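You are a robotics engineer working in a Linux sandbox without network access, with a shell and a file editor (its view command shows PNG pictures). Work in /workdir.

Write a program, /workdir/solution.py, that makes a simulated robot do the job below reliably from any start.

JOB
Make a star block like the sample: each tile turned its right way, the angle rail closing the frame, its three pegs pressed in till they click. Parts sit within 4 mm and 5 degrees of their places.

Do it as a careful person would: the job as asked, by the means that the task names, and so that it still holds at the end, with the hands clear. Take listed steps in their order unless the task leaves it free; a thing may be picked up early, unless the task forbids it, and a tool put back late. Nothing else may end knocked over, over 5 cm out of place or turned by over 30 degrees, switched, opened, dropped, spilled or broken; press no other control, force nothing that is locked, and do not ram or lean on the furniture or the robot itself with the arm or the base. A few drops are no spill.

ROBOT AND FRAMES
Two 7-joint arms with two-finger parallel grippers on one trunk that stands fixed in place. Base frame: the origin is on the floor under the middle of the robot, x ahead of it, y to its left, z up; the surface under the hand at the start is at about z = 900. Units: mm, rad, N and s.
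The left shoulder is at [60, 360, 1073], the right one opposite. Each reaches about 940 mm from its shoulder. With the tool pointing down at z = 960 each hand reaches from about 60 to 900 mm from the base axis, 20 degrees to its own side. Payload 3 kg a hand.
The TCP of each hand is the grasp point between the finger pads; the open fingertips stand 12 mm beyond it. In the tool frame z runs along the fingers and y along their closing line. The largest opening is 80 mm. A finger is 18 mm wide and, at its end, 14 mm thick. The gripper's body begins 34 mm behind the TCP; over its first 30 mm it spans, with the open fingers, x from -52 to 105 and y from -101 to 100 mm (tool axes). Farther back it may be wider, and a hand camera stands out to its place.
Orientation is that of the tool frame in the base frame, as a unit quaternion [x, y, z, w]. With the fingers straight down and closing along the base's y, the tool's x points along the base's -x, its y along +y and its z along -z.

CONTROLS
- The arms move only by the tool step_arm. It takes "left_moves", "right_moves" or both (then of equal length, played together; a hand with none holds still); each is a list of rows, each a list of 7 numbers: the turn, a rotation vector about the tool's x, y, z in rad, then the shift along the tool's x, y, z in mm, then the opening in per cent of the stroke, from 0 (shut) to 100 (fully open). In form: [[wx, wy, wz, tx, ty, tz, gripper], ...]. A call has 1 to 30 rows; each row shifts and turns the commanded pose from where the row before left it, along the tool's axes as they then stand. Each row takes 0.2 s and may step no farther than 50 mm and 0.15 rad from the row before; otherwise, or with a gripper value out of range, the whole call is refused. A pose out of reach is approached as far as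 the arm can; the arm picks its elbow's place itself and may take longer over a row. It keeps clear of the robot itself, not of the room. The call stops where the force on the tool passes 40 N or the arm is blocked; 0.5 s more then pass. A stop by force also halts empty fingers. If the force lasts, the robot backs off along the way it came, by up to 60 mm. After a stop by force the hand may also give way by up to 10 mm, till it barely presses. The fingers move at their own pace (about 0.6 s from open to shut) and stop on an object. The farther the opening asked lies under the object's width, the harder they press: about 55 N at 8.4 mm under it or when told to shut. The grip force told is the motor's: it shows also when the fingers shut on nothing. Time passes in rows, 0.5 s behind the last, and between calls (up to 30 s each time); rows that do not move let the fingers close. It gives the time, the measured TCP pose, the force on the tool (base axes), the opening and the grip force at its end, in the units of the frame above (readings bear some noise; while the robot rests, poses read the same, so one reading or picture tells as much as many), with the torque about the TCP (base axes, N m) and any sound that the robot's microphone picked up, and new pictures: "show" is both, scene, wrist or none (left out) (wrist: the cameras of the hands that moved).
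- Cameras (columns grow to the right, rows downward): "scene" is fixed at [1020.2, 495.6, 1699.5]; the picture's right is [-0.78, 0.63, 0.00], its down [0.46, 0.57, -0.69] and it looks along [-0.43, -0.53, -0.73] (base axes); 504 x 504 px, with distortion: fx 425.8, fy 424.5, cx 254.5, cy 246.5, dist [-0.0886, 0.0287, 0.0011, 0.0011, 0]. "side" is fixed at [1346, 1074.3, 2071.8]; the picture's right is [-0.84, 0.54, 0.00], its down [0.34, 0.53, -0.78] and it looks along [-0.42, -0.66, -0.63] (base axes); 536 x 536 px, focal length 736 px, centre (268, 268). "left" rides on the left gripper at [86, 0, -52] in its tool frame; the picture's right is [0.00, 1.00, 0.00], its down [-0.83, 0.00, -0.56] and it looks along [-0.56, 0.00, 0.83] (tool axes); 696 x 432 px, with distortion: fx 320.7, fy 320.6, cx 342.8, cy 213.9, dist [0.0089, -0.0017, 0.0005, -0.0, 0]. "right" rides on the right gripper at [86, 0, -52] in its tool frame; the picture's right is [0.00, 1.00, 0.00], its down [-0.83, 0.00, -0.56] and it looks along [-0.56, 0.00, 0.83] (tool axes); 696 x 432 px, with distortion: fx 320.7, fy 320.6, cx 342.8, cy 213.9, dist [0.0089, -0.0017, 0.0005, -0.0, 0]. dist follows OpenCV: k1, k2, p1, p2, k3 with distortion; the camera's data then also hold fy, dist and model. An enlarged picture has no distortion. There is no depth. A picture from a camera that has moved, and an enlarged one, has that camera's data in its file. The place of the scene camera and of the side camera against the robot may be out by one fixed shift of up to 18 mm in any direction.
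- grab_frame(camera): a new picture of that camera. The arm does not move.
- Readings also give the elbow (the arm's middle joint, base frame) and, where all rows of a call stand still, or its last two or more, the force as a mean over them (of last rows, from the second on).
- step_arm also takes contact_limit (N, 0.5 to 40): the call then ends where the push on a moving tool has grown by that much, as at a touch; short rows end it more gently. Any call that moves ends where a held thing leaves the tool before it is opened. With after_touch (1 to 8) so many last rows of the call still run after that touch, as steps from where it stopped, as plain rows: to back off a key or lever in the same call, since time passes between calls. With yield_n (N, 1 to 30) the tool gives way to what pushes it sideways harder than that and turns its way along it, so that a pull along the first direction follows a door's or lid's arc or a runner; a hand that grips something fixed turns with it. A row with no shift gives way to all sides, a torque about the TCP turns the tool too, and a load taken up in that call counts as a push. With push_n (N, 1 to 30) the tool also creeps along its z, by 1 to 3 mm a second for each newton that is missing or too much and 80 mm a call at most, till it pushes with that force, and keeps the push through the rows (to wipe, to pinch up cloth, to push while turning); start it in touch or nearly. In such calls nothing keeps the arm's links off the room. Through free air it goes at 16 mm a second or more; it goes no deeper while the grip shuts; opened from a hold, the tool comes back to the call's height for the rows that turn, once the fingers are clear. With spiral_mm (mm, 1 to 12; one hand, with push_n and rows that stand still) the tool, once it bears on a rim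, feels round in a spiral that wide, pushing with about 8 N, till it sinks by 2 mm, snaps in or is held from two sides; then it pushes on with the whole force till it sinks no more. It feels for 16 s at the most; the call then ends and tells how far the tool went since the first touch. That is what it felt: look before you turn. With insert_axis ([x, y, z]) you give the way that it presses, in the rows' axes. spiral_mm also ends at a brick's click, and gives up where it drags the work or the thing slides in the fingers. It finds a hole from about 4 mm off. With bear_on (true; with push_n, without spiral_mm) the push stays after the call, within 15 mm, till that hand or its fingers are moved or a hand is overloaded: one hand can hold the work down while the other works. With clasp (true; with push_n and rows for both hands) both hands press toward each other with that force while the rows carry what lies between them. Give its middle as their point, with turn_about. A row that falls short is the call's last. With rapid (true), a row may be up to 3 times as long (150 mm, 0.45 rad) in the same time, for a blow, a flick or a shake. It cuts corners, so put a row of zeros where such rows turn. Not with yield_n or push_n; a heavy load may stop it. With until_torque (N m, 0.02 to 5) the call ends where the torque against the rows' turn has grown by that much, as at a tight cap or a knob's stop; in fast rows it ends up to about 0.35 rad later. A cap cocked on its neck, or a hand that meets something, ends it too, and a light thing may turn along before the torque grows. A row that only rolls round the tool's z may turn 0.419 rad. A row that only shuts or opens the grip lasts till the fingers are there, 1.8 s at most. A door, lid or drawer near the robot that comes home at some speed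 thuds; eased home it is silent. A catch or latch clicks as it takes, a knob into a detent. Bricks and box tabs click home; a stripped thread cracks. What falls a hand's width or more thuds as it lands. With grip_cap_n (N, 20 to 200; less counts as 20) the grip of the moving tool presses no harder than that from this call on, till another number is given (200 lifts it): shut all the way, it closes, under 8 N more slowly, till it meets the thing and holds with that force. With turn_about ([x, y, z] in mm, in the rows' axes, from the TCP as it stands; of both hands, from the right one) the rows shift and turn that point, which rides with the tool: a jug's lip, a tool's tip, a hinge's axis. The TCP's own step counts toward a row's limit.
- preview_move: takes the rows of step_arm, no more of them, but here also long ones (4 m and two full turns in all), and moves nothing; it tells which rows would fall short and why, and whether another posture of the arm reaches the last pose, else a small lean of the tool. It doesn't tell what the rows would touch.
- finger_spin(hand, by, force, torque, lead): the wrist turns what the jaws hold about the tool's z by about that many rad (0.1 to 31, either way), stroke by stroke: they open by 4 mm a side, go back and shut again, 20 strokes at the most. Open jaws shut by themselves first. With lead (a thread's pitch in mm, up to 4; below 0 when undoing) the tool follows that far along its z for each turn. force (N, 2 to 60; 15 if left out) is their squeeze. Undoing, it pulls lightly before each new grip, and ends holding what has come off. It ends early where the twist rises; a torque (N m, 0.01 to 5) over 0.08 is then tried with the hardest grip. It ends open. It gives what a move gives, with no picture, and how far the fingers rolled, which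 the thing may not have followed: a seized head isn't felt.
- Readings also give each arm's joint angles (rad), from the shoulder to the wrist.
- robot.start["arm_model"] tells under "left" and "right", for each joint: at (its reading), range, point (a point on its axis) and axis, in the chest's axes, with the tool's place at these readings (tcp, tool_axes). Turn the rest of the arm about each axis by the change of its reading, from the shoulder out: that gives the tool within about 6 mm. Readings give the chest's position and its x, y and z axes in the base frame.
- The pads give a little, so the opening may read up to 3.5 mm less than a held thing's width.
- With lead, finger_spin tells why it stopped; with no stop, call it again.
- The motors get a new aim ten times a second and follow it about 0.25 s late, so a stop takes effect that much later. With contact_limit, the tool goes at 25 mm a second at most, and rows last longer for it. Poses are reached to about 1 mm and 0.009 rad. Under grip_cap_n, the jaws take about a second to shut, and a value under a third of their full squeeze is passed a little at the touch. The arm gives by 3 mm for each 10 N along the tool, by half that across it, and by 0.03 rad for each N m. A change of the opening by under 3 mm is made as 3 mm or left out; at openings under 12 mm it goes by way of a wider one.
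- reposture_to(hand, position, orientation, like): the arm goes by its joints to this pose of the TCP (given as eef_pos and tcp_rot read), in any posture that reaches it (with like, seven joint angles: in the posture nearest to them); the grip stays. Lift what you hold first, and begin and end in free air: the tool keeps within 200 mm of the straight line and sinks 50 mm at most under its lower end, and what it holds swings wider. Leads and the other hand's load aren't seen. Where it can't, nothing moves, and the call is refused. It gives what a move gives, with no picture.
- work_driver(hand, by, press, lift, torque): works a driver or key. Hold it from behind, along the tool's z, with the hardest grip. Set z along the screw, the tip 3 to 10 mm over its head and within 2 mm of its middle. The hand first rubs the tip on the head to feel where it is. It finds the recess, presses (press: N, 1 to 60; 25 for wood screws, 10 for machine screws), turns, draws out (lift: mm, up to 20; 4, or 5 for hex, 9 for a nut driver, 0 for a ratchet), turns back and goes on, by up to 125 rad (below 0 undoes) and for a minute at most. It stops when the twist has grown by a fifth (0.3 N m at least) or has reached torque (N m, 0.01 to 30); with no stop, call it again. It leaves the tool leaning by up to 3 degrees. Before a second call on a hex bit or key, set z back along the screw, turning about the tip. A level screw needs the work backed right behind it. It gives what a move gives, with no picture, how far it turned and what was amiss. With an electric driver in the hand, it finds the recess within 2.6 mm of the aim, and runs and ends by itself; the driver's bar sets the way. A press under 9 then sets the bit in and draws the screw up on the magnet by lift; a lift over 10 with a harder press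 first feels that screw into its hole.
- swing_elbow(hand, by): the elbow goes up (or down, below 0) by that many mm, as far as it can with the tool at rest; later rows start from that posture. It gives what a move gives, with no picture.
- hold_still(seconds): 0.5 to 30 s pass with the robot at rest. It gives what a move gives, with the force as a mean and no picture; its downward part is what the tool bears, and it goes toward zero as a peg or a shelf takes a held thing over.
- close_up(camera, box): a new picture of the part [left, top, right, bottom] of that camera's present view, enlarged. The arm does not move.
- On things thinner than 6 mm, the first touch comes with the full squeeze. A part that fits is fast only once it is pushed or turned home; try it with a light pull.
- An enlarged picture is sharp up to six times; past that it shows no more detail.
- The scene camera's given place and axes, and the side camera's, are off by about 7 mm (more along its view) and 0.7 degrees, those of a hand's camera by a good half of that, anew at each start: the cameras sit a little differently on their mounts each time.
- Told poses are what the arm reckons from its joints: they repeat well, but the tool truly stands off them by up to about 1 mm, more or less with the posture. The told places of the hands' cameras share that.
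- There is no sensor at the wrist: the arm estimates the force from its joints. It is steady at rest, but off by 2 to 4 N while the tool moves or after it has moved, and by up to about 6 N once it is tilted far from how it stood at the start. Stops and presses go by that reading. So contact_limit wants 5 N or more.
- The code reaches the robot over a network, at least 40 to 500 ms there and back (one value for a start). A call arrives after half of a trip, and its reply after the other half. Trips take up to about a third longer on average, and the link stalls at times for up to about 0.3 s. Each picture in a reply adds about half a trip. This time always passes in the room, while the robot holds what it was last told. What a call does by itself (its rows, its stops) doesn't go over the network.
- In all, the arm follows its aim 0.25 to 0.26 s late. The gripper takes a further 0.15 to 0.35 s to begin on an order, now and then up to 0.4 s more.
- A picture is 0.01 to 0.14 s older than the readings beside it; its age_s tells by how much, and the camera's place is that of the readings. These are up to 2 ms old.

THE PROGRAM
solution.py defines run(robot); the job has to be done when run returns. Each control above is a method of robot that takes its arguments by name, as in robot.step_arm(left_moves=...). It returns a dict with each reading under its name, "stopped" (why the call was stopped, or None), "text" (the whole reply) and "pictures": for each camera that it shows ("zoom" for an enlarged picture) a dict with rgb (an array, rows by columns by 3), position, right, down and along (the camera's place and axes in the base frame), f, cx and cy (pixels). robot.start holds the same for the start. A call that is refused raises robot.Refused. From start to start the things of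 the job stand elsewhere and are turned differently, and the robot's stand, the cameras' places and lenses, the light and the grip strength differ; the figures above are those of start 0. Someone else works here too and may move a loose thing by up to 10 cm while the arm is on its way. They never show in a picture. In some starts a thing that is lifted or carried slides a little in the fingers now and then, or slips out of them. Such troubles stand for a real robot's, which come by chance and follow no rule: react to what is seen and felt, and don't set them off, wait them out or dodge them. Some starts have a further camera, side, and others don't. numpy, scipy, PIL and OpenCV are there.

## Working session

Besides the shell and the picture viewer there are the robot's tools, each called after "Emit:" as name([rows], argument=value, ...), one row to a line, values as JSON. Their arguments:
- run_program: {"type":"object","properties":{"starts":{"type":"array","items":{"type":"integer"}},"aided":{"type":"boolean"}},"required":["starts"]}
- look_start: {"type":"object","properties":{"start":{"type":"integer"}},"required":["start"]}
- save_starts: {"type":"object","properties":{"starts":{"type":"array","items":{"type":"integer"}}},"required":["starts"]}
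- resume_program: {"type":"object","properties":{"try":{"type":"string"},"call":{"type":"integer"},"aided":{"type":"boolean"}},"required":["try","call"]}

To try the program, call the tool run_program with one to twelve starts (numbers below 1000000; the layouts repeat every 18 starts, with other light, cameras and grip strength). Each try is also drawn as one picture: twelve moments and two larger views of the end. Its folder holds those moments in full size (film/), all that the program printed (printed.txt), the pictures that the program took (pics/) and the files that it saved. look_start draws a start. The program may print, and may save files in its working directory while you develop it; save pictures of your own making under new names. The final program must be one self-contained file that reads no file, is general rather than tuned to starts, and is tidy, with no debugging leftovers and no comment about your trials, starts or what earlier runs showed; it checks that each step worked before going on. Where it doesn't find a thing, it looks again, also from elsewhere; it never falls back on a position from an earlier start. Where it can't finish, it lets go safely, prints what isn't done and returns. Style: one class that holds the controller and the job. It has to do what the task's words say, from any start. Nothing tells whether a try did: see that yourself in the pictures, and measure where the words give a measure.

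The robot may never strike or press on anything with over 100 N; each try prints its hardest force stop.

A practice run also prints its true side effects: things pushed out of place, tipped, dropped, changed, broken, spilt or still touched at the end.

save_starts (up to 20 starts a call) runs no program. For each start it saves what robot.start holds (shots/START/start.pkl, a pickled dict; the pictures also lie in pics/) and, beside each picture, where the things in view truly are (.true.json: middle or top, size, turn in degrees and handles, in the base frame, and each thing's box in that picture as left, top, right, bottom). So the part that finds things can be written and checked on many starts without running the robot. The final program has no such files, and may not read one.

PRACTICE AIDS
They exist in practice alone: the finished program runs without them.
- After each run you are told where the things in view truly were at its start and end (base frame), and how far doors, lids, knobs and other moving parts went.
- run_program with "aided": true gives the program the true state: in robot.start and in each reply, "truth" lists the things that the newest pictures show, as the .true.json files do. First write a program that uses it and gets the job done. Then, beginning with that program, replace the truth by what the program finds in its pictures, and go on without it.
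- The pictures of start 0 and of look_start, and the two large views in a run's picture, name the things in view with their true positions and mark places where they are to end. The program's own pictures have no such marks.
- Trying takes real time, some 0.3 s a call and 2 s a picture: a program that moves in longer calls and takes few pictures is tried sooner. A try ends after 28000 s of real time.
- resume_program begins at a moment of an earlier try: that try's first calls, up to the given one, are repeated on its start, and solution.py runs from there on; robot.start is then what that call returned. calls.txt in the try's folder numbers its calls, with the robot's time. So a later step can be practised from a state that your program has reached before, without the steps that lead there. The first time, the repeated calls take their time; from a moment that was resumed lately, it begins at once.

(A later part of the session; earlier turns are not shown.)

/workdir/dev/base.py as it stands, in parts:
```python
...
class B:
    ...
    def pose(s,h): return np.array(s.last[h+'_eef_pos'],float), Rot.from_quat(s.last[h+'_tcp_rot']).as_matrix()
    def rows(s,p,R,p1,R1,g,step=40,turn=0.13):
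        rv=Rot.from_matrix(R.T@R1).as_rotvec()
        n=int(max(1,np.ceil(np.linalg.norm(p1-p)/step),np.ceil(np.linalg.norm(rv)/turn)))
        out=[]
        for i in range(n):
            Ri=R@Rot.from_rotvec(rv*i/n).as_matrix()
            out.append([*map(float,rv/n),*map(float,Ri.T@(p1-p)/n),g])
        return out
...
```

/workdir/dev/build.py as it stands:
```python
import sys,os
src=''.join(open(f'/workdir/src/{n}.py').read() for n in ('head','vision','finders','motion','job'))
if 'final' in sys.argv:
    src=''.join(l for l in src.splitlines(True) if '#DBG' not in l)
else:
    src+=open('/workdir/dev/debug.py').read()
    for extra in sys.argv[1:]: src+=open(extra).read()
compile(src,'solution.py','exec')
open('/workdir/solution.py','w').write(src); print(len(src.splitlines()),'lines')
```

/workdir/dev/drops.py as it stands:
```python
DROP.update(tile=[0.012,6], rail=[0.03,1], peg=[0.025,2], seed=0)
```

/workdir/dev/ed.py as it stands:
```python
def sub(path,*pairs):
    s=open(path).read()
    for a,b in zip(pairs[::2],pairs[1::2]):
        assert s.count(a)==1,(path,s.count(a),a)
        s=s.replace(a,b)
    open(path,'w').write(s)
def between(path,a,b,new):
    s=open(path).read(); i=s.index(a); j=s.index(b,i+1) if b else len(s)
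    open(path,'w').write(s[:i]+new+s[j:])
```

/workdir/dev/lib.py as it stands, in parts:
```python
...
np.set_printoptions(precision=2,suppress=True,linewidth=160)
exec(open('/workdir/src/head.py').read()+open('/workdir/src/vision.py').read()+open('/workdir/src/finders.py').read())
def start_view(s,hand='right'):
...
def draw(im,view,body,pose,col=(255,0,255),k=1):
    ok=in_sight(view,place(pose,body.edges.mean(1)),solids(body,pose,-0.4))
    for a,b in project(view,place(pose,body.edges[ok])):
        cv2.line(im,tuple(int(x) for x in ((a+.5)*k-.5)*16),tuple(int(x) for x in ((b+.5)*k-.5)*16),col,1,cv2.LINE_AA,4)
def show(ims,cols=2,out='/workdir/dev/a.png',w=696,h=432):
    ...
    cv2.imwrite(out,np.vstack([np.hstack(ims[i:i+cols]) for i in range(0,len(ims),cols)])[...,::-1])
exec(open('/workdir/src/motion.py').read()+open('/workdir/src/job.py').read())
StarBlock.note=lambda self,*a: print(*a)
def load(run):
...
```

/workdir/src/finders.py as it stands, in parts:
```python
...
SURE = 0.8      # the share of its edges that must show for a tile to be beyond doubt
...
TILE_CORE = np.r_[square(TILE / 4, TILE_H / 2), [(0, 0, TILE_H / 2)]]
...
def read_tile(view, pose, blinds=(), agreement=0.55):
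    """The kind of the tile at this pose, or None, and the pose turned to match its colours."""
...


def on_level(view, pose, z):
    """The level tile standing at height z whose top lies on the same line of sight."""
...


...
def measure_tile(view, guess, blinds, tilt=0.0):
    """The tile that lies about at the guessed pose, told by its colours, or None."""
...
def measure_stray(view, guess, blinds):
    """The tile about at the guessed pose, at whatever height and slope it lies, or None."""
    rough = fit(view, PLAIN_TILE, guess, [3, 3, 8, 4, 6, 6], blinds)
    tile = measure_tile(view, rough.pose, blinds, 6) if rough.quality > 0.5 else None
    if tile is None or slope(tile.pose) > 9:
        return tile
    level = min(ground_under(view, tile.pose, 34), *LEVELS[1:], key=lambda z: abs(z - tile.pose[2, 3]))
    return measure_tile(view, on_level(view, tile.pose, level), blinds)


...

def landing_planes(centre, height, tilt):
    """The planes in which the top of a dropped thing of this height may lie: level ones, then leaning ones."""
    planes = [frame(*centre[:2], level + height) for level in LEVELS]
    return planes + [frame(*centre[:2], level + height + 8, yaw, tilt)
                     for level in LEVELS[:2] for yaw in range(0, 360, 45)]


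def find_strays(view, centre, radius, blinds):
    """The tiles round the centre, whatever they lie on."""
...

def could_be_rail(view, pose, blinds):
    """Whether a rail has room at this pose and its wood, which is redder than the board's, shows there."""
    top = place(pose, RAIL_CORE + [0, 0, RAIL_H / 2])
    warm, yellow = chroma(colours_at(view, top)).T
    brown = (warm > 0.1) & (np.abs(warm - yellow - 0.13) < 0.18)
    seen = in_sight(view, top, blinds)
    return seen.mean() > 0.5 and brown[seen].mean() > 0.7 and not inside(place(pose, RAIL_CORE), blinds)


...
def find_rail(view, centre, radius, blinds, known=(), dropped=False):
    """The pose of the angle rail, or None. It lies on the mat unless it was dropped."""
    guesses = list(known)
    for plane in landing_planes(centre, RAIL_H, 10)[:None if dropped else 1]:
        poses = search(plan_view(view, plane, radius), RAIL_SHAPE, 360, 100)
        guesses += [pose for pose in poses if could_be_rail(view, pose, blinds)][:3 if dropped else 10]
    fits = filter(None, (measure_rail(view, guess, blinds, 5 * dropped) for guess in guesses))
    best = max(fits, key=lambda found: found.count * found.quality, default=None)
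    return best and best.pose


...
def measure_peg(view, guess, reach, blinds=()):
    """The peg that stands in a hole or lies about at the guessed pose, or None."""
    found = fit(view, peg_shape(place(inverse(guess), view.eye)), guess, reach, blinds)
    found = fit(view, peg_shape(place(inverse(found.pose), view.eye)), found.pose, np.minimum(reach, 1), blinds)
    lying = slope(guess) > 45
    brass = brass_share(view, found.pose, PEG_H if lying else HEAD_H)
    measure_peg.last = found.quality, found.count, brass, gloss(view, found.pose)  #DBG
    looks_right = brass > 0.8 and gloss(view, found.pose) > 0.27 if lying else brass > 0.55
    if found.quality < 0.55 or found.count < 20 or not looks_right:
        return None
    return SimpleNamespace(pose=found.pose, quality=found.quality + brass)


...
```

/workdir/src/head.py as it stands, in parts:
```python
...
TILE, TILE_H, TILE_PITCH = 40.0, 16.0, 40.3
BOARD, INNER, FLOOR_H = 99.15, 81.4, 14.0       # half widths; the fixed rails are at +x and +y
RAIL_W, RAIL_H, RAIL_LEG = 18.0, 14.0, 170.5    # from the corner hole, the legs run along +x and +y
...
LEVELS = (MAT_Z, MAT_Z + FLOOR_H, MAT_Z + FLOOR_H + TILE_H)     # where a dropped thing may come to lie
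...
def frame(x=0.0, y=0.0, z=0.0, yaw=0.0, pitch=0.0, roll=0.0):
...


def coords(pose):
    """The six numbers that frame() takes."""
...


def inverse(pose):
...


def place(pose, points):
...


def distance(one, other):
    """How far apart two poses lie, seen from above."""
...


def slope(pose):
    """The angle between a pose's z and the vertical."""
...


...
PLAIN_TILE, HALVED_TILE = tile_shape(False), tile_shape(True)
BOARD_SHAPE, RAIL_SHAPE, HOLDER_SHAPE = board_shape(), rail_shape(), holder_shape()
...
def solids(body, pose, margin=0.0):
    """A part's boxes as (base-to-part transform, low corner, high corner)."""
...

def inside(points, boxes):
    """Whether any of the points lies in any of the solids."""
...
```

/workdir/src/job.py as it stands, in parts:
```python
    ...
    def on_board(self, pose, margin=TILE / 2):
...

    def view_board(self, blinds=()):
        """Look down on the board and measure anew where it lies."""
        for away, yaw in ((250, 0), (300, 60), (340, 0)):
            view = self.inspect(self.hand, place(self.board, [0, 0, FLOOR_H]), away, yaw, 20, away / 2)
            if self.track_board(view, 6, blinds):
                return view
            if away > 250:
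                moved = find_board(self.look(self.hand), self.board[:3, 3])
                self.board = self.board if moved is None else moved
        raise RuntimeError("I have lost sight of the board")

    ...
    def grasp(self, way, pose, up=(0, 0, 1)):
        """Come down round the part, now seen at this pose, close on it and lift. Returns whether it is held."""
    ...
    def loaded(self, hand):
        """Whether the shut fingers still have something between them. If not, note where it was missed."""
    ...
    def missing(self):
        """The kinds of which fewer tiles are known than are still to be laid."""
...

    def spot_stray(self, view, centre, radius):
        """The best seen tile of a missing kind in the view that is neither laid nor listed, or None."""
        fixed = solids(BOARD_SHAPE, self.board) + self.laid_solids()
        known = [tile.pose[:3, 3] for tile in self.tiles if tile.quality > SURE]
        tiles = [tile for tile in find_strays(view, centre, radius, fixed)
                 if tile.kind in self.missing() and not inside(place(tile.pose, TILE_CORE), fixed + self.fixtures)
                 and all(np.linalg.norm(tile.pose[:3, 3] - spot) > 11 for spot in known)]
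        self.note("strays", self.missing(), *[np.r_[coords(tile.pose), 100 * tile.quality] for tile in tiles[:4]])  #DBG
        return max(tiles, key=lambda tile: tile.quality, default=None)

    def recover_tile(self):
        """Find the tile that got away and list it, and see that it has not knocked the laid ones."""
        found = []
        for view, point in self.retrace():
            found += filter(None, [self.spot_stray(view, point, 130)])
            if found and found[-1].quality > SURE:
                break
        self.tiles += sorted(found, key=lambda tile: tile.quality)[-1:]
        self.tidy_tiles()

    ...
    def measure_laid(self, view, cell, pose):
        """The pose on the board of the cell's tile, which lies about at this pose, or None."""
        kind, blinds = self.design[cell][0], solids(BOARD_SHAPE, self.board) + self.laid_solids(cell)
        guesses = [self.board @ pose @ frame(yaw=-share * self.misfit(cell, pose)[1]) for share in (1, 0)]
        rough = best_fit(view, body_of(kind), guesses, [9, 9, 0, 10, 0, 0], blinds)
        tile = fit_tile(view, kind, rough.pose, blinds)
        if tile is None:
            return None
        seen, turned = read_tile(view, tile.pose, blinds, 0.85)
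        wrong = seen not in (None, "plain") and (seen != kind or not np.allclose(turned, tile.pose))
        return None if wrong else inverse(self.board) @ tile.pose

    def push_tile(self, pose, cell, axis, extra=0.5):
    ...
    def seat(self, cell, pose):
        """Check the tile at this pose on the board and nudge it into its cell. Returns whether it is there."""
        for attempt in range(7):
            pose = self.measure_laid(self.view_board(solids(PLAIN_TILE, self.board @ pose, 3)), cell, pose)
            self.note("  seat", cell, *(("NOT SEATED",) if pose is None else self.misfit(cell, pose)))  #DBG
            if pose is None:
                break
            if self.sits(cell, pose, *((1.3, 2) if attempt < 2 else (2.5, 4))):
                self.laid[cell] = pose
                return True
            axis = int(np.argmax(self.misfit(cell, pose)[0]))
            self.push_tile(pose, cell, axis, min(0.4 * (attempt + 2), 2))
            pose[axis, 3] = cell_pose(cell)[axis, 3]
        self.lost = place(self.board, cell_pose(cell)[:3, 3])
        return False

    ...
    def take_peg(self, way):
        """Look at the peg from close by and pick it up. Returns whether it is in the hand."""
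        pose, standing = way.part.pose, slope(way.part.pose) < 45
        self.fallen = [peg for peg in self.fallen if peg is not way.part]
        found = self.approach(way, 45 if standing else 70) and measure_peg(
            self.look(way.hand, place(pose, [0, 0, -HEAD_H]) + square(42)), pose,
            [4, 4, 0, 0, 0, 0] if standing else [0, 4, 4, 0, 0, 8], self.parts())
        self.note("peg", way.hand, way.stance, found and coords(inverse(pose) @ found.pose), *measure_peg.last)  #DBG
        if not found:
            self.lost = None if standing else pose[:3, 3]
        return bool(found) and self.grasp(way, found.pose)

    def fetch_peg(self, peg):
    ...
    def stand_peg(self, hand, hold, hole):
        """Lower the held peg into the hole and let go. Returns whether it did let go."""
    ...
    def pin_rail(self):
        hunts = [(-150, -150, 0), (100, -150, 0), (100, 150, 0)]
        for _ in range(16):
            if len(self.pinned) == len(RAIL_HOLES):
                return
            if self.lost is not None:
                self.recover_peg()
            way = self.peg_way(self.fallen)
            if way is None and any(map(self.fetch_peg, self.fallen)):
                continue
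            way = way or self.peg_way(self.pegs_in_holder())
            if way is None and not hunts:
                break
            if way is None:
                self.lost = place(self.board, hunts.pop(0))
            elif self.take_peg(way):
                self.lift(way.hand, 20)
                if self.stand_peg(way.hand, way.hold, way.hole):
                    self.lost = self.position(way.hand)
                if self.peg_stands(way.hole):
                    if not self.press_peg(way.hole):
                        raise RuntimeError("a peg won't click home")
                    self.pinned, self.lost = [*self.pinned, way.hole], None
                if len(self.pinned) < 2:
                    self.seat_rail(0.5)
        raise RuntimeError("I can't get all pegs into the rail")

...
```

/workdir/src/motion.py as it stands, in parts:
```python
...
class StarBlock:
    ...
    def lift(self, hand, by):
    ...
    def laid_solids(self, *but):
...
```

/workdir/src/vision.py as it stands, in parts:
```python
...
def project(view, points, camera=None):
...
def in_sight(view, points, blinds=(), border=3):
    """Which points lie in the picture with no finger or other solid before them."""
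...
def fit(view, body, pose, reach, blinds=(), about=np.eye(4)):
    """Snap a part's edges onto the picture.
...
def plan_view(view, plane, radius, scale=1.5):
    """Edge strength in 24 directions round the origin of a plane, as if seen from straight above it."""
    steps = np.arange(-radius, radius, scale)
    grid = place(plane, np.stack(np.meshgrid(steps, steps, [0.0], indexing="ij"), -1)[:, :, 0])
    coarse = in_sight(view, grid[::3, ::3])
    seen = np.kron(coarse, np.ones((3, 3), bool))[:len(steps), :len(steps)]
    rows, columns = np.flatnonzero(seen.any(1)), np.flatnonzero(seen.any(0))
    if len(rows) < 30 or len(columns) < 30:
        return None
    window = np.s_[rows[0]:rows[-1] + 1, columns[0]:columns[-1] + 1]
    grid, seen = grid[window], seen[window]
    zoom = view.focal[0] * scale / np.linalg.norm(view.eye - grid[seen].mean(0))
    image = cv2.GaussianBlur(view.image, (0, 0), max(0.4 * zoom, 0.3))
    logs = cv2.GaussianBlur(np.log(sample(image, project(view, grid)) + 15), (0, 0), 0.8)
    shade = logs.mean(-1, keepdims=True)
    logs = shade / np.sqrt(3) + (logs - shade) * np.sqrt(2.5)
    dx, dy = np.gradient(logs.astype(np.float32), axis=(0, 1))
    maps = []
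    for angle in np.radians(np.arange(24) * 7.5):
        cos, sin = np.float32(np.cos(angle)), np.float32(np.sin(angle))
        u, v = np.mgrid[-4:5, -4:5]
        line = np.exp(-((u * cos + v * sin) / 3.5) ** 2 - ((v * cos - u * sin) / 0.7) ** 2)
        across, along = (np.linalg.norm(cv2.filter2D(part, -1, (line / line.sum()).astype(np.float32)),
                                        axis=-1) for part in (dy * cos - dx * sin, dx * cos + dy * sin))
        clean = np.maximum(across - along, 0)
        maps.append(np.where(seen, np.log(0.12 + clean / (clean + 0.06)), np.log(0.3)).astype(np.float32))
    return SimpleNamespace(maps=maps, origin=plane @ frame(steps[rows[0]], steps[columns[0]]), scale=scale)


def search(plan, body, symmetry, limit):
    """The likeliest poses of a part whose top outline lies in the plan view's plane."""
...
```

```bash
cd /workdir && cat > /tmp/e.py <<'EOF'
exec(open('/workdir/dev/ed.py').read())
F='/workdir/src/finders.py'; J='/workdir/src/job.py'
between(F,'def landing_planes(','def could_be_rail(','''def find_strays(view, centre, radius, blinds, leaning):
    """The tiles round the centre that lie flat at any height or else those that lean on something."""
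    if leaning:
        steps = np.linspace(30 - radius, radius - 30, round(radius / 32))
        planes = [frame(centre[0] + x, centre[1] + y, LEVELS[1] + TILE_H, yaw, tilt)
                  for x, y, yaw, tilt in itertools.product(steps, steps, range(0, 360, 45), (22, 42))]
        plans = [(plan_view(view, plane, 62), 2) for plane in planes]
    else:
        plans = [(plan_view(view, frame(*centre[:2], level + TILE_H), radius), 40) for level in LEVELS]
    tiles = []
    for plan, limit in plans:
        for guess in search(plan, PLAIN_TILE, 90, limit):
            middle = project(view, place(guess, [0, 0, TILE_H]))
            known = any(np.linalg.norm(middle - project(view, place(tile.pose, [0, 0, TILE_H]))) < 6
                        for tile in tiles if tile.quality > SURE)
            if not known and read_tile(view, guess, blinds)[0]:
                tiles += filter(None, [measure_stray(view, guess, blinds)])
    return tiles


''')
sub(F,'''    guesses = list(known)
    for plane in landing_planes(centre, RAIL_H, 10)[:None if dropped else 1]:
''','''    guesses, planes = list(known), [frame(*centre[:2], level + RAIL_H) for level in LEVELS]
    planes += [frame(*centre[:2], level + RAIL_H + 8, yaw, 10) for level in LEVELS[:2] for yaw in range(0, 360, 45)]
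    for plane in planes if dropped else planes[:1]:
''',
'''    if tile is None or slope(tile.pose) > 9:
        return tile
''','''    if tile is None:
        return None
    if slope(tile.pose) > 9:
        tile.quality -= 0.1     # with more freedom, a chance fit is likelier
        return tile
''',
'''    if found.quality < 0.55 or found.count < 20 or not looks_right:''','''    if found.quality < (0.68 if lying else 0.55) or found.count < 20 or not looks_right:''')
between(J,'    def spot_stray(','    def recover_tile(','''    def spot_stray(self, view, centre, radius):
        """The best seen tile of a missing kind in the view that is neither laid nor listed, or None."""
        fixed, tiles = solids(BOARD_SHAPE, self.board) + self.laid_solids(), []
        known = [tile.pose[:3, 3] for tile in self.tiles if tile.quality > SURE]
        for leaning in (False, True):
            tiles += [tile for tile in find_strays(view, centre, radius, fixed, leaning)
                      if tile.kind in self.missing() and not inside(place(tile.pose, TILE_CORE), fixed + self.fixtures)
                      and all(np.linalg.norm(tile.pose[:3, 3] - spot) > 11 for spot in known)]
            if any(tile.quality > 0.9 for tile in tiles):
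                break
        self.note("strays", self.missing(), *[np.r_[coords(tile.pose), 100 * tile.quality] for tile in sorted(tiles, key=lambda t: -t.quality)[:3]])  #DBG
        return max(tiles, key=lambda tile: tile.quality, default=None)

''')
sub(J,'''            elif self.take_peg(way):
                self.lift(way.hand, 20)
                if self.stand_peg(''','''            elif self.take_peg(way):
                if self.stand_peg(''',
'''        return bool(found) and self.grasp(way, found.pose)
''','''        if not (found and self.grasp(way, found.pose)):
            return False
        self.lift(way.hand, 20)
        return self.loaded(way.hand)
''')
EOF
python3 /tmp/e.py
cat > dev/t47.py <<'EOF'
exec(open('/workdir/dev/lib.py').read())
g=load('021_start2')
StarBlock.note=lambda self,*a: print(*[np.round(x,1) if isinstance(x,np.ndarray) else x for x in a])
for k in (33,34,35,36,46,53,54):
    v,j=g(k); t=time.time(); j.tiles=[t for t in j.tiles if t.quality>SURE and not j.on_board(t.pose)]
    d=-v.camera[:3,2]; pt=v.eye+v.camera[:3,2]*(v.eye[2]-917)/d[2]
    print(k,end=' '); j.spot_stray(v,pt,130); print('    ',pt,time.time()-t)
EOF
python3 dev/t47.py
```

```text
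33 strays ['blue'] [604.7 -51.  933.  -90.2   0.    0.   73.5] [604.7 -51.  933.  -90.3   0.    0.   73.5] [604.6 -51.  933.  -90.5   0.    0.   68.6]
     [683.57 -66.13 917.  ] 7.18578314781189
34 strays ['blue'] [ 483.7 -131.7  917.    -7.7    0.     0.    82.1] [ 483.7 -131.7  917.    -7.7    0.     0.    82.1] [ 482.3 -134.6  913.7   -9.4    4.   -22.    63.8]
     [546.44  -2.77 917.  ] 6.019757270812988
35 strays ['blue']
     [507.44  15.03 917.  ] 5.342514276504517
36 strays ['blue'] [604.8 -45.7 929.3 -90.2  40.9  -1.4  90. ] [ 723.5 -103.8  930.4   91.2   -5.   -12.1   76.8] [ 724.8 -104.8  944.    91.8   -5.2  -32.6   76.4]
     [663.51 -31.27 917.  ] 6.6023359298706055
46 strays ['blue'] [ 713.  -346.2  917.   179.2    0.     0.    86.4] [ 771.  -352.4  944.9 -108.1  -26.    37.8   67.3] [ 507.6 -215.1  919.6  139.   -16.6    7.8   65. ]
     [ 628.73 -249.89  917.  ] 5.639479398727417
53 strays ['blue'] [605.5 -45.7 928.9 -89.9  39.5  -0.5  87.3] [610.8 -68.5 941.8 -94.6  22.7   7.2  58.2] [605.6 -48.9 929.1 -89.7   9.4  -0.8  55.1]
     [577.79  12.04 917.  ] 6.575853109359741
54 strays ['blue'] [ 487.4 -135.6  917.    -7.4    0.     0.    72.7] [605.7 -46.3 934.2 -85.6  40.2  10.3  72.5] [ 515.1 -198.3  920.7  138.7    7.4   -9.3   67.3]
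     [600.25 -68.02 917.  ] 6.435597896575928
```

```bash
cd /workdir && cat > /tmp/e.py <<'EOF'
exec(open('/workdir/dev/ed.py').read())
F='/workdir/src/finders.py'; J='/workdir/src/job.py'
sub(F,'''    rough = fit(view, PLAIN_TILE, guess, [3, 3, 8, 4, 6, 6], blinds)
    tile = measure_tile(view, rough.pose, blinds, 6) if rough.quality > 0.5 else None
''','''    x, y, z = place(inverse(guess), view.eye) - [0, 0, TILE_H]
    sight = frame(0, 0, TILE_H, np.degrees(np.arctan2(y, x)), np.degrees(np.arctan2(np.hypot(x, y), z)))
    rough = fit(view, PLAIN_TILE, guess, [2, 2, 18, 4, 8, 8], blinds, sight)
    if rough.quality > 0.45:
        rough = fit(view, PLAIN_TILE, rough.pose, [1.5, 1.5, 10, 3, 8, 8], blinds, sight)
    tile = measure_tile(view, rough.pose, blinds, 6) if rough.quality > 0.55 else None
''')
between(J,'    def spot_stray(','    def recover_tile(','''    def spot_stray(self, view, centre, radius):
        """The best seen tile of a missing kind in the view that is neither laid nor listed, or None."""
        fixed, tiles = solids(BOARD_SHAPE, self.board) + self.laid_solids(), []
        known = [tile.pose for tile in self.tiles if tile.quality > SURE]
        known += [self.board @ pose for pose in self.laid.values()]

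        def is_new(tile):
            behind = [pose for pose in known if distance(on_level(view, tile.pose, pose[2, 3]), pose) < 8]
            on_top = tile.quality > 0.94 and all(tile.pose[2, 3] > pose[2, 3] + 10 for pose in behind)
            return (on_top or not behind) and not inside(place(tile.pose, TILE_CORE), fixed + self.fixtures)

        for leaning in (False, True):
            tiles += [tile for tile in find_strays(view, centre, radius, fixed, leaning)
                      if tile.kind in self.missing() and is_new(tile)]
            if any(tile.quality > 0.9 for tile in tiles):
                break
        self.note("strays", self.missing(), *[np.r_[coords(tile.pose), 100 * tile.quality] for tile in sorted(tiles, key=lambda t: -t.quality)[:3]])  #DBG
        return max(tiles, key=lambda tile: tile.quality, default=None)

''')
EOF
python3 /tmp/e.py; python3 dev/t47.py; cat > dev/t48.py <<'EOF'
exec(open('/workdir/dev/lib.py').read())
def u8(v): return np.ascontiguousarray(np.clip(v.image,0,255).astype(np.uint8))
g=load('021_start2'); ims=[]
for k in (33,34,35,46):
    v,j=g(k); im=u8(v); draw(im,v,HALVED_TILE,frame(605.5,-45.7,928.9,-89.9,39.5,-0.5)); ims.append(im)
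show(ims,2)
EOF
python3 dev/t48.py
```

```text
33 strays ['blue'] [604.7 -51.  933.  -90.3   0.    0.   73.5] [604.6 -51.  933.  -90.4   0.    0.   70.6] [604.6 -51.  933.  -90.4   0.    0.   70.6]
     [683.57 -66.13 917.  ] 7.627044677734375
34 strays ['blue']
     [546.44  -2.77 917.  ] 6.629254102706909
35 strays ['blue']
     [507.44  15.03 917.  ] 5.7705748081207275
36 strays ['blue'] [604.8 -45.7 929.3 -90.2  40.8  -1.4  90. ] [602.6 -59.8 921.8 -84.1 -19.2 -11.3  70.6] [602.8 -60.  922.4 -84.1 -19.4 -11.3  70.6]
     [663.51 -31.27 917.  ] 7.39258885383606
46 strays ['blue']
     [ 628.73 -249.89  917.  ] 5.765345096588135
53 strays ['blue'] [605.5 -45.4 928.7 -90.   39.9  -0.4  87.3] [611.1 -57.1 942.6 -90.1  47.    9.2  65. ] [608.8 -66.4 940.3 -87.2  23.3  -3.1  63.7]
     [577.79  12.04 917.  ] 6.86256217956543
54 strays ['blue'] [605.3 -45.7 929.2 -90.   40.5   0.2  87.7] [605.  -48.9 929.4 -89.8   8.4   3.5  60. ] [605.  -48.9 929.4 -89.8   8.4   3.7  60. ]
     [600.25 -68.02 917.  ] 7.129056930541992
```

View /workdir/dev/a.png

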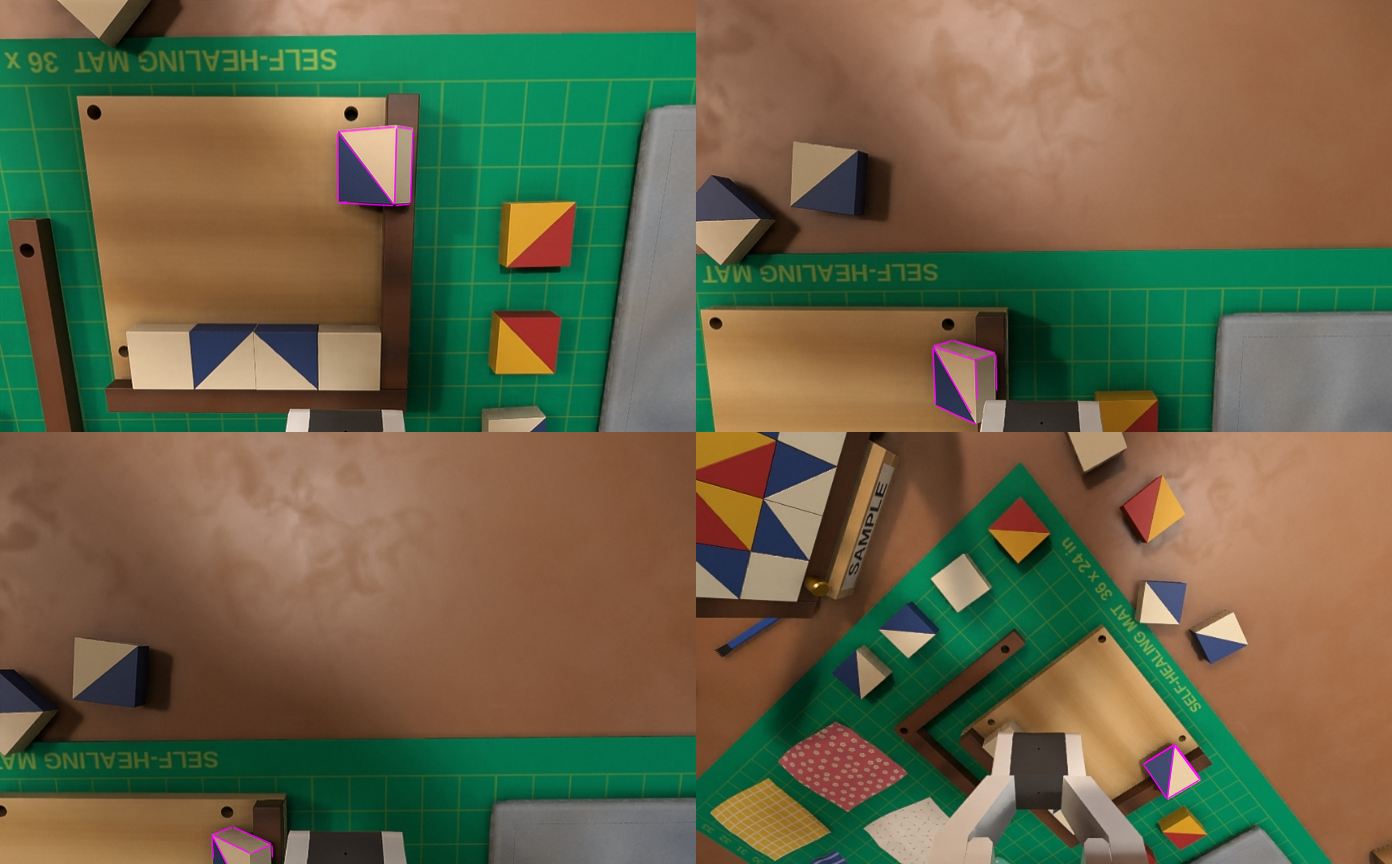

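```bash
cd /workdir && cat > /tmp/e.py <<'EOF'
exec(open('/workdir/dev/ed.py').read())
F='/workdir/src/finders.py'; V='/workdir/src/vision.py'
sub(F,'''        steps = np.linspace(30 - radius, radius - 30, round(radius / 32))
        planes = [frame(centre[0] + x, centre[1] + y, LEVELS[1] + TILE_H, yaw, tilt)
                  for x, y, yaw, tilt in itertools.product(steps, steps, range(0, 360, 45), (22, 42))]
        plans = [(plan_view(view, plane, 62), 2) for plane in planes]
''','''        strips = [frame(*centre[:2], LEVELS[1] + TILE_H + 3, yaw) @ frame(x, pitch=tilt)
                  for yaw in range(0, 360, 45) for tilt, pitch in ((22, 50), (42, 30))
                  for x in np.arange(25 - radius, radius - 10, pitch)]
        plans = [(plan_view(view, strip, (56, radius)), 4) for strip in strips]
''')
sub(V,'''    """Edge strength in 24 directions round the origin of a plane, as if seen from straight above it."""
    steps = np.arange(-radius, radius, scale)
    grid = place(plane, np.stack(np.meshgrid(steps, steps, [0.0], indexing="ij"), -1)[:, :, 0])
    coarse = in_sight(view, grid[::3, ::3])
    seen = np.kron(coarse, np.ones((3, 3), bool))[:len(steps), :len(steps)]
''','''    """Edge strength in 24 directions round the origin of a plane, as if seen from straight above it."""
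    xs, ys = (np.arange(-half, half, scale) for half in np.broadcast_to(radius, 2))
    grid = place(plane, np.stack(np.meshgrid(xs, ys, [0.0], indexing="ij"), -1)[:, :, 0])
    coarse = in_sight(view, grid[::3, ::3])
    seen = np.kron(coarse, np.ones((3, 3), bool))[:len(xs), :len(ys)]
''','frame(steps[rows[0]], steps[columns[0]])','frame(xs[rows[0]], ys[columns[0]])')
EOF
python3 /tmp/e.py; sed -i 's/for tilt, pitch in ((22, 50), (42, 30))/for tilt, spacing in ((22, 50), (42, 30))/; s/radius - 10, pitch)\]/radius - 10, spacing)]/' src/finders.py; python3 dev/t47.py
```

```text
33 strays ['blue'] [605.1 -45.5 928.9 -89.4  40.4   1.3  90. ] [604.7 -51.  933.  -90.2   0.    0.   73.5] [604.6 -51.  933.  -90.4   0.    0.   70.6]
     [683.57 -66.13 917.  ] 6.251389980316162
34 strays ['blue'] [605.4 -46.  928.5 -90.   40.6   0.7  90. ]
     [546.44  -2.77 917.  ] 5.070047855377197
35 strays ['blue']
     [507.44  15.03 917.  ] 5.322248697280884
36 strays ['blue'] [604.8 -45.7 928.9 -90.2  40.8  -1.4  90. ] [602.8 -60.1 922.5 -84.2 -19.6 -11.4  71.1] [602.7 -59.9 922.1 -84.1 -19.4 -11.4  70.6]
     [663.51 -31.27 917.  ] 5.833293914794922
46 strays ['blue'] [604.2 -68.8 947.2 -90.5  21.4   4.3  73.7]
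     [ 628.73 -249.89  917.  ] 5.485672473907471
53 strays ['blue'] [605.5 -45.3 928.7 -90.   40.   -0.4  87.3] [608.8 -54.2 939.9 -91.   46.6   0.6  73.3] [611.1 -57.1 942.6 -90.1  47.    9.2  65. ]
     [577.79  12.04 917.  ] 5.143615007400513
54 strays ['blue'] [605.3 -45.7 929.2 -90.   40.5   0.2  87.7] [605.  -48.9 929.4 -89.8   8.4   3.5  60. ] [604.1 -46.9 937.6 -90.   18.5   0.5  55.9]
     [600.25 -68.02 917.  ] 5.940542221069336
```

```bash
cd /workdir && cat > /tmp/e.py <<'EOF'
exec(open('/workdir/dev/ed.py').read())
J='/workdir/src/job.py'
sub(J,'''    def view_board(self, blinds=()):''','''    def view_board(self, blinds=(), turn=0):''',
'''place(self.board, [0, 0, FLOOR_H]), away, yaw, 20, away / 2)''','''place(self.board, [0, 0, FLOOR_H]), away, yaw + turn, 20, away / 2)''',
'''            pose = self.measure_laid(self.view_board(solids(PLAIN_TILE, self.board @ pose, 3)), cell, pose)
''','''            views = (self.view_board(solids(PLAIN_TILE, self.board @ pose, 3), turn) for turn in (0, 70))
            poses = (self.measure_laid(view, cell, pose) for view in views)
            pose = next((found for found in poses if found is not None), None)
''')
EOF
python3 /tmp/e.py; echo 'DROP.update(tile=[0.008,4], rail=[0.03,1], peg=[0.04,2], seed=1)' > dev/drops.py; python3 dev/build.py dev/drops.py
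```

```text
2000 lines
```

Emit:
run_program(starts=[0,2,9,5,12,3])

```text
start 0: the program ran to its end; ended at 991 s after 558 calls; force stops 0; side effects: none; picture: runs/022_start0/film.png
truly, at the start (base frame, mm): tile board middle [765.0, -175.0, 917.0], turned -90.0 degrees; plain tile middle [557.0, -441.0, 908.0], turned -61.0 degrees; triangle tile middle [562.0, -108.0, 908.0], turned 87.0 degrees; triangle tile middle [894.0, 5.0, 911.0], turned 4.0 degrees; plain tile middle [574.0, 38.0, 908.0], turned 177.0 degrees; triangle tile middle [894.0, -396.0, 911.0], turned -90.0 degrees; triangle tile middle [746.0, 5.0, 911.0], turned 2.0 degrees; triangle tile middle [820.0, 5.0, 911.0], turned 91.0 degrees; triangle tile middle [581.0, -25.0, 908.0], turned -71.0 degrees; triangle tile middle [564.0, -174.0, 908.0], turned 15.0 degrees; triangle tile middle [672.0, -396.0, 911.0], turned -178.0 degrees; triangle tile middle [569.0, -341.0, 908.0], turned -99.0 degrees; triangle tile middle [580.0, 107.0, 908.0], turned -174.0 degrees; plain tile middle [746.0, -396.0, 911.0], turned 175.0 degrees; triangle tile middle [584.0, -240.0, 908.0], turned -167.0 degrees; triangle tile middle [820.0, -396.0, 911.0], turned -180.0 degrees
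truly, at the end (base frame, mm): tile board middle [766.0, -175.0, 917.0], turned -90.0 degrees; plain tile middle [706.0, -114.0, 925.0], turned 0.0 degrees; triangle tile middle [827.0, -154.0, 925.0], turned 90.0 degrees; triangle tile middle [747.0, -236.0, 925.0], turned 90.0 degrees; plain tile middle [827.0, -235.0, 925.0], turned -180.0 degrees; triangle tile middle [707.0, -154.0, 925.0], turned 0.0 degrees; triangle tile middle [747.0, -154.0, 925.0], turned 0.0 degrees; triangle tile middle [747.0, -194.0, 925.0], turned 90.0 degrees; triangle tile middle [787.0, -114.0, 925.0], turned -90.0 degrees; triangle tile middle [787.0, -236.0, 925.0], turned 0.0 degrees; triangle tile middle [787.0, -194.0, 925.0], turned 180.0 degrees; triangle tile middle [787.0, -154.0, 925.0], turned -90.0 degrees; triangle tile middle [827.0, -194.0, 925.0], turned -180.0 degrees; plain tile middle [707.0, -235.0, 925.0], turned 180.0 degrees; triangle tile middle [746.0, -114.0, 925.0], turned -180.0 degrees; triangle tile middle [706.0, -194.0, 925.0], turned -90.0 degrees
Done: the tiles are laid like the sample, the rail closes the frame and the pegs are home.
cpu 62

start 2: the program ran to its end; ended at 1020 s after 517 calls; force stops 0; side effects: none; picture: runs/022_start2/film.png
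truly, at the start (base frame, mm): tile board middle [665.0, -125.0, 917.0], turned -90.0 degrees; plain tile middle [474.0, -362.0, 908.0], turned -103.0 degrees; triangle tile middle [479.0, -76.0, 908.0], turned 82.0 degrees; triangle tile middle [794.0, 55.0, 911.0], turned 4.0 degrees; plain tile middle [473.0, 86.0, 908.0], turned -177.0 degrees; triangle tile middle [794.0, -346.0, 911.0], turned -90.0 degrees; triangle tile middle [646.0, 55.0, 911.0], turned 2.0 degrees; triangle tile middle [720.0, 55.0, 911.0], turned 91.0 degrees; triangle tile middle [475.0, 16.0, 908.0], turned -85.0 degrees; triangle tile middle [482.0, -138.0, 908.0], turned -7.0 degrees; triangle tile middle [572.0, -346.0, 911.0], turned -178.0 degrees; triangle tile middle [468.0, -283.0, 908.0], turned -92.0 degrees; triangle tile middle [465.0, 179.0, 908.0], turned -172.0 degrees; plain tile middle [646.0, -346.0, 911.0], turned 175.0 degrees; triangle tile middle [509.0, -207.0, 910.0], turned 137.0 degrees; triangle tile middle [720.0, -346.0, 911.0], turned -180.0 degrees
truly, at the end (base frame, mm): tile board middle [666.0, -125.0, 917.0], turned -90.0 degrees; plain tile middle [606.0, -64.0, 925.0], turned -90.0 degrees; triangle tile middle [727.0, -104.0, 925.0], turned 90.0 degrees; triangle tile middle [606.0, -144.0, 925.0], turned -90.0 degrees; plain tile middle [727.0, -185.0, 925.0], turned -180.0 degrees; triangle tile middle [646.0, -185.0, 925.0], turned 90.0 degrees; triangle tile middle [646.0, -104.0, 925.0], turned 0.0 degrees; triangle tile middle [646.0, -144.0, 925.0], turned 90.0 degrees; triangle tile middle [687.0, -64.0, 925.0], turned -90.0 degrees; triangle tile middle [687.0, -185.0, 925.0], turned 0.0 degrees; triangle tile middle [687.0,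 -144.0, 925.0], turned 180.0 degrees; triangle tile middle [687.0, -104.0, 925.0], turned -90.0 degrees; triangle tile middle [727.0, -145.0, 925.0], turned 180.0 degrees; plain tile middle [605.0, -185.0, 925.0], turned -90.0 degrees; triangle tile middle [647.0, -64.0, 925.0], turned -180.0 degrees; triangle tile middle [606.0, -104.0, 925.0], turned 0.0 degrees
Done: the tiles are laid like the sample, the rail closes the frame and the pegs are home.
cpu 75

start 9: the program ran to its end; ended at 1014 s after 576 calls; force stops 0; side effects: none; picture: runs/022_start9/film.png
truly, at the start (base frame, mm): tile board middle [715.0, -125.0, 917.0], turned -90.0 degrees; plain tile middle [527.0, -350.0, 908.0], turned -86.0 degrees; triangle tile middle [527.0, -72.0, 908.0], turned 80.0 degrees; triangle tile middle [844.0, 55.0, 911.0], turned 4.0 degrees; plain tile middle [524.0, 94.0, 908.0], turned -171.0 degrees; triangle tile middle [844.0, -346.0, 911.0], turned -90.0 degrees; triangle tile middle [696.0, 55.0, 911.0], turned 2.0 degrees; triangle tile middle [770.0, 55.0, 911.0], turned 91.0 degrees; triangle tile middle [519.0, 13.0, 908.0], turned -116.0 degrees; triangle tile middle [500.0, -149.0, 908.0], turned -11.0 degrees; triangle tile middle [622.0, -346.0, 911.0], turned -178.0 degrees; triangle tile middle [532.0, -287.0, 908.0], turned -89.0 degrees; triangle tile middle [508.0, 155.0, 908.0], turned -178.0 degrees; plain tile middle [696.0, -346.0, 911.0], turned 175.0 degrees; triangle tile middle [511.0, -215.0, 908.0], turned -180.0 degrees; triangle tile middle [770.0, -346.0, 911.0], turned -180.0 degrees
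truly, at the end (base frame, mm): tile board middle [715.0, -124.0, 917.0], turned -90.0 degrees; plain tile middle [777.0, -184.0, 925.0], turned -90.0 degrees; triangle tile middle [776.0, -103.0, 925.0], turned 90.0 degrees; triangle tile middle [655.0, -143.0, 925.0], turned -90.0 degrees; plain tile middle [656.0, -63.0, 925.0], turned 180.0 degrees; triangle tile middle [697.0, -184.0, 925.0], turned 90.0 degrees; triangle tile middle [696.0, -103.0, 925.0], turned 0.0 degrees; triangle tile middle [696.0, -144.0, 925.0], turned 90.0 degrees; triangle tile middle [736.0, -63.0, 925.0], turned -90.0 degrees; triangle tile middle [737.0, -183.0, 925.0], turned 0.0 degrees; triangle tile middle [736.0, -143.0, 925.0], turned 180.0 degrees; triangle tile middle [736.0, -103.0, 925.0], turned -90.0 degrees; triangle tile middle [696.0, -63.0, 925.0], turned 180.0 degrees; plain tile middle [657.0, -184.0, 925.0], turned -90.0 degrees; triangle tile middle [777.0, -144.0, 925.0], turned -180.0 degrees; triangle tile middle [655.0, -103.0, 925.0], turned 0.0 degrees
Not done: I can't get all pegs into the rail. 16 of 16 tiles are laid, 2 of 3 pegs are in.
cpu 63

start 5: the program ran to its end; ended at 1281 s after 640 calls; force stops 0; side effects: none; picture: runs/022_start5/film.png
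truly, at the start (base frame, mm): tile board middle [765.0, -75.0, 917.0], turned -90.0 degrees; plain tile middle [559.0, -350.0, 908.0], turned -116.0 degrees; triangle tile middle [559.0, 0.0, 908.0], turned 90.0 degrees; triangle tile middle [894.0, 105.0, 911.0], turned 4.0 degrees; plain tile middle [567.0, 136.0, 908.0], turned -39.0 degrees; triangle tile middle [894.0, -296.0, 911.0], turned -90.0 degrees; triangle tile middle [746.0, 105.0, 911.0], turned 2.0 degrees; triangle tile middle [820.0, 105.0, 911.0], turned 91.0 degrees; triangle tile middle [579.0, 64.0, 908.0], turned -89.0 degrees; triangle tile middle [558.0, -73.0, 908.0], turned -7.0 degrees; triangle tile middle [672.0, -296.0, 911.0], turned -178.0 degrees; triangle tile middle [553.0, -268.0, 908.0], turned -79.0 degrees; triangle tile middle [567.0, 203.0, 908.0], turned 180.0 degrees; plain tile middle [746.0, -296.0, 911.0], turned 175.0 degrees; triangle tile middle [566.0, -147.0, 908.0], turned 174.0 degrees; triangle tile middle [820.0, -296.0, 911.0], turned -180.0 degrees
truly, at the end (base frame, mm): tile board middle [767.0, -74.0, 917.0], turned -90.0 degrees; plain tile middle [828.0, -134.0, 925.0], turned -90.0 degrees; triangle tile middle [827.0, -53.0, 925.0], turned 90.0 degrees; triangle tile middle [707.0, -54.0, 925.0], turned 0.0 degrees; plain tile middle [707.0, -13.0, 925.0], turned 0.0 degrees; triangle tile middle [707.0, -94.0, 925.0], turned -89.0 degrees; triangle tile middle [747.0, -53.0, 925.0], turned 0.0 degrees; triangle tile middle [747.0, -94.0, 925.0], turned 91.0 degrees; triangle tile middle [787.0, -13.0, 925.0], turned -90.0 degrees; triangle tile middle [788.0, -135.0, 925.0], turned 0.0 degrees; triangle tile middle [787.0, -94.0, 925.0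], turned -180.0 degrees; triangle tile middle [787.0, -54.0, 925.0], turned -89.0 degrees; triangle tile middle [828.0, -93.0, 925.0], turned -180.0 degrees; plain tile middle [708.0, -135.0, 925.0], turned -90.0 degrees; triangle tile middle [747.0, -13.0, 925.0], turned -180.0 degrees; triangle tile middle [748.0, -135.0, 925.0], turned 90.0 degrees
Not done: I can't get all pegs into the rail. 16 of 16 tiles are laid, 2 of 3 pegs are in.
cpu 131

start 12: the program ran to its end; ended at 1034 s after 581 calls; force stops 0; side effects: none; picture: runs/022_start12/film.png
truly, at the start (base frame, mm): tile board middle [715.0, -275.0, 917.0], turned -90.0 degrees; plain tile middle [519.0, -535.0, 908.0], turned -72.0 degrees; triangle tile middle [508.0, -233.0, 908.0], turned 87.0 degrees; triangle tile middle [844.0, -95.0, 911.0], turned 4.0 degrees; plain tile middle [533.0, -71.0, 908.0], turned 177.0 degrees; triangle tile middle [844.0, -496.0, 911.0], turned -90.0 degrees; triangle tile middle [696.0, -95.0, 911.0], turned 2.0 degrees; triangle tile middle [770.0, -95.0, 911.0], turned 91.0 degrees; triangle tile middle [522.0, -143.0, 908.0], turned -111.0 degrees; triangle tile middle [533.0, -293.0, 908.0], turned -5.0 degrees; triangle tile middle [622.0, -496.0, 911.0], turned -178.0 degrees; triangle tile middle [507.0, -458.0, 908.0], turned -102.0 degrees; triangle tile middle [524.0, 42.0, 908.0], turned 179.0 degrees; plain tile middle [696.0, -496.0, 911.0], turned 175.0 degrees; triangle tile middle [510.0, -381.0, 908.0], turned -176.0 degrees; triangle tile middle [770.0, -496.0, 911.0], turned -180.0 degrees
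truly, at the end (base frame, mm): tile board middle [716.0, -275.0, 917.0], turned -90.0 degrees; plain tile middle [656.0, -214.0, 925.0], turned -90.0 degrees; triangle tile middle [777.0, -254.0, 925.0], turned 90.0 degrees; triangle tile middle [656.0, -294.0, 925.0], turned -90.0 degrees; plain tile middle [657.0, -335.0, 925.0], turned -180.0 degrees; triangle tile middle [737.0, -214.0, 925.0], turned -90.0 degrees; triangle tile middle [696.0, -254.0, 925.0], turned 0.0 degrees; triangle tile middle [696.0, -294.0, 925.0], turned 90.0 degrees; triangle tile middle [656.0, -254.0, 925.0], turned 0.0 degrees; triangle tile middle [737.0, -334.0, 925.0], turned 0.0 degrees; triangle tile middle [737.0, -294.0, 925.0], turned -180.0 degrees; triangle tile middle [737.0, -254.0, 925.0], turned -90.0 degrees; triangle tile middle [697.0, -214.0, 925.0], turned -180.0 degrees; plain tile middle [777.0, -334.0, 925.0], turned -180.0 degrees; triangle tile middle [697.0, -334.0, 925.0], turned 90.0 degrees; triangle tile middle [777.0, -294.0, 925.0], turned -180.0 degrees
Done: the tiles are laid like the sample, the rail closes the frame and the pegs are home.
cpu 76

start 3: the program ran to its end; ended at 814 s after 483 calls; force stops 0; side effects: none; picture: runs/022_start3/film.png
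truly, at the start (base frame, mm): tile board middle [665.0, -225.0, 917.0], turned -90.0 degrees; plain tile middle [473.0, -460.0, 908.0], turned -98.0 degrees; triangle tile middle [455.0, -170.0, 908.0], turned 65.0 degrees; triangle tile middle [794.0, -45.0, 911.0], turned 4.0 degrees; plain tile middle [476.0, -19.0, 908.0], turned -172.0 degrees; triangle tile middle [794.0, -446.0, 911.0], turned -90.0 degrees; triangle tile middle [646.0, -45.0, 911.0], turned 2.0 degrees; triangle tile middle [720.0, -45.0, 911.0], turned 91.0 degrees; triangle tile middle [460.0, -93.0, 908.0], turned -103.0 degrees; triangle tile middle [471.0, -239.0, 908.0], turned -11.0 degrees; triangle tile middle [572.0, -446.0, 911.0], turned -178.0 degrees; triangle tile middle [461.0, -401.0, 908.0], turned -84.0 degrees; triangle tile middle [450.0, 57.0, 908.0], turned -146.0 degrees; plain tile middle [646.0, -446.0, 911.0], turned 175.0 degrees; triangle tile middle [474.0, -333.0, 908.0], turned -170.0 degrees; triangle tile middle [720.0, -446.0, 911.0], turned -180.0 degrees
truly, at the end (base frame, mm): tile board middle [665.0, -225.0, 917.0], turned -90.0 degrees; plain tile middle [605.0, -164.0, 925.0], turned -90.0 degrees; triangle tile middle [726.0, -204.0, 925.0], turned 90.0 degrees; triangle tile middle [605.0, -244.0, 925.0], turned -90.0 degrees; plain tile middle [606.0, -285.0, 925.0], turned 179.0 degrees; triangle tile middle [605.0, -204.0, 925.0], turned 0.0 degrees; triangle tile middle [646.0, -205.0, 925.0], turned 0.0 degrees; triangle tile middle [646.0, -245.0, 925.0], turned 90.0 degrees; triangle tile middle [686.0, -164.0, 925.0], turned -90.0 degrees; triangle tile middle [687.0, -285.0, 925.0], turned 0.0 degrees; triangle tile middle [686.0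, -245.0, 925.0], turned -180.0 degrees; triangle tile middle [686.0, -204.0, 925.0], turned -90.0 degrees; triangle tile middle [646.0, -285.0, 925.0], turned 90.0 degrees; plain tile middle [727.0, -284.0, 925.0], turned 180.0 degrees; triangle tile middle [646.0, -165.0, 925.0], turned 180.0 degrees; triangle tile middle [726.0, -244.0, 925.0], turned 180.0 degrees
Done: the tiles are laid like the sample, the rail closes the frame and the pegs are home.
cpu 50
```

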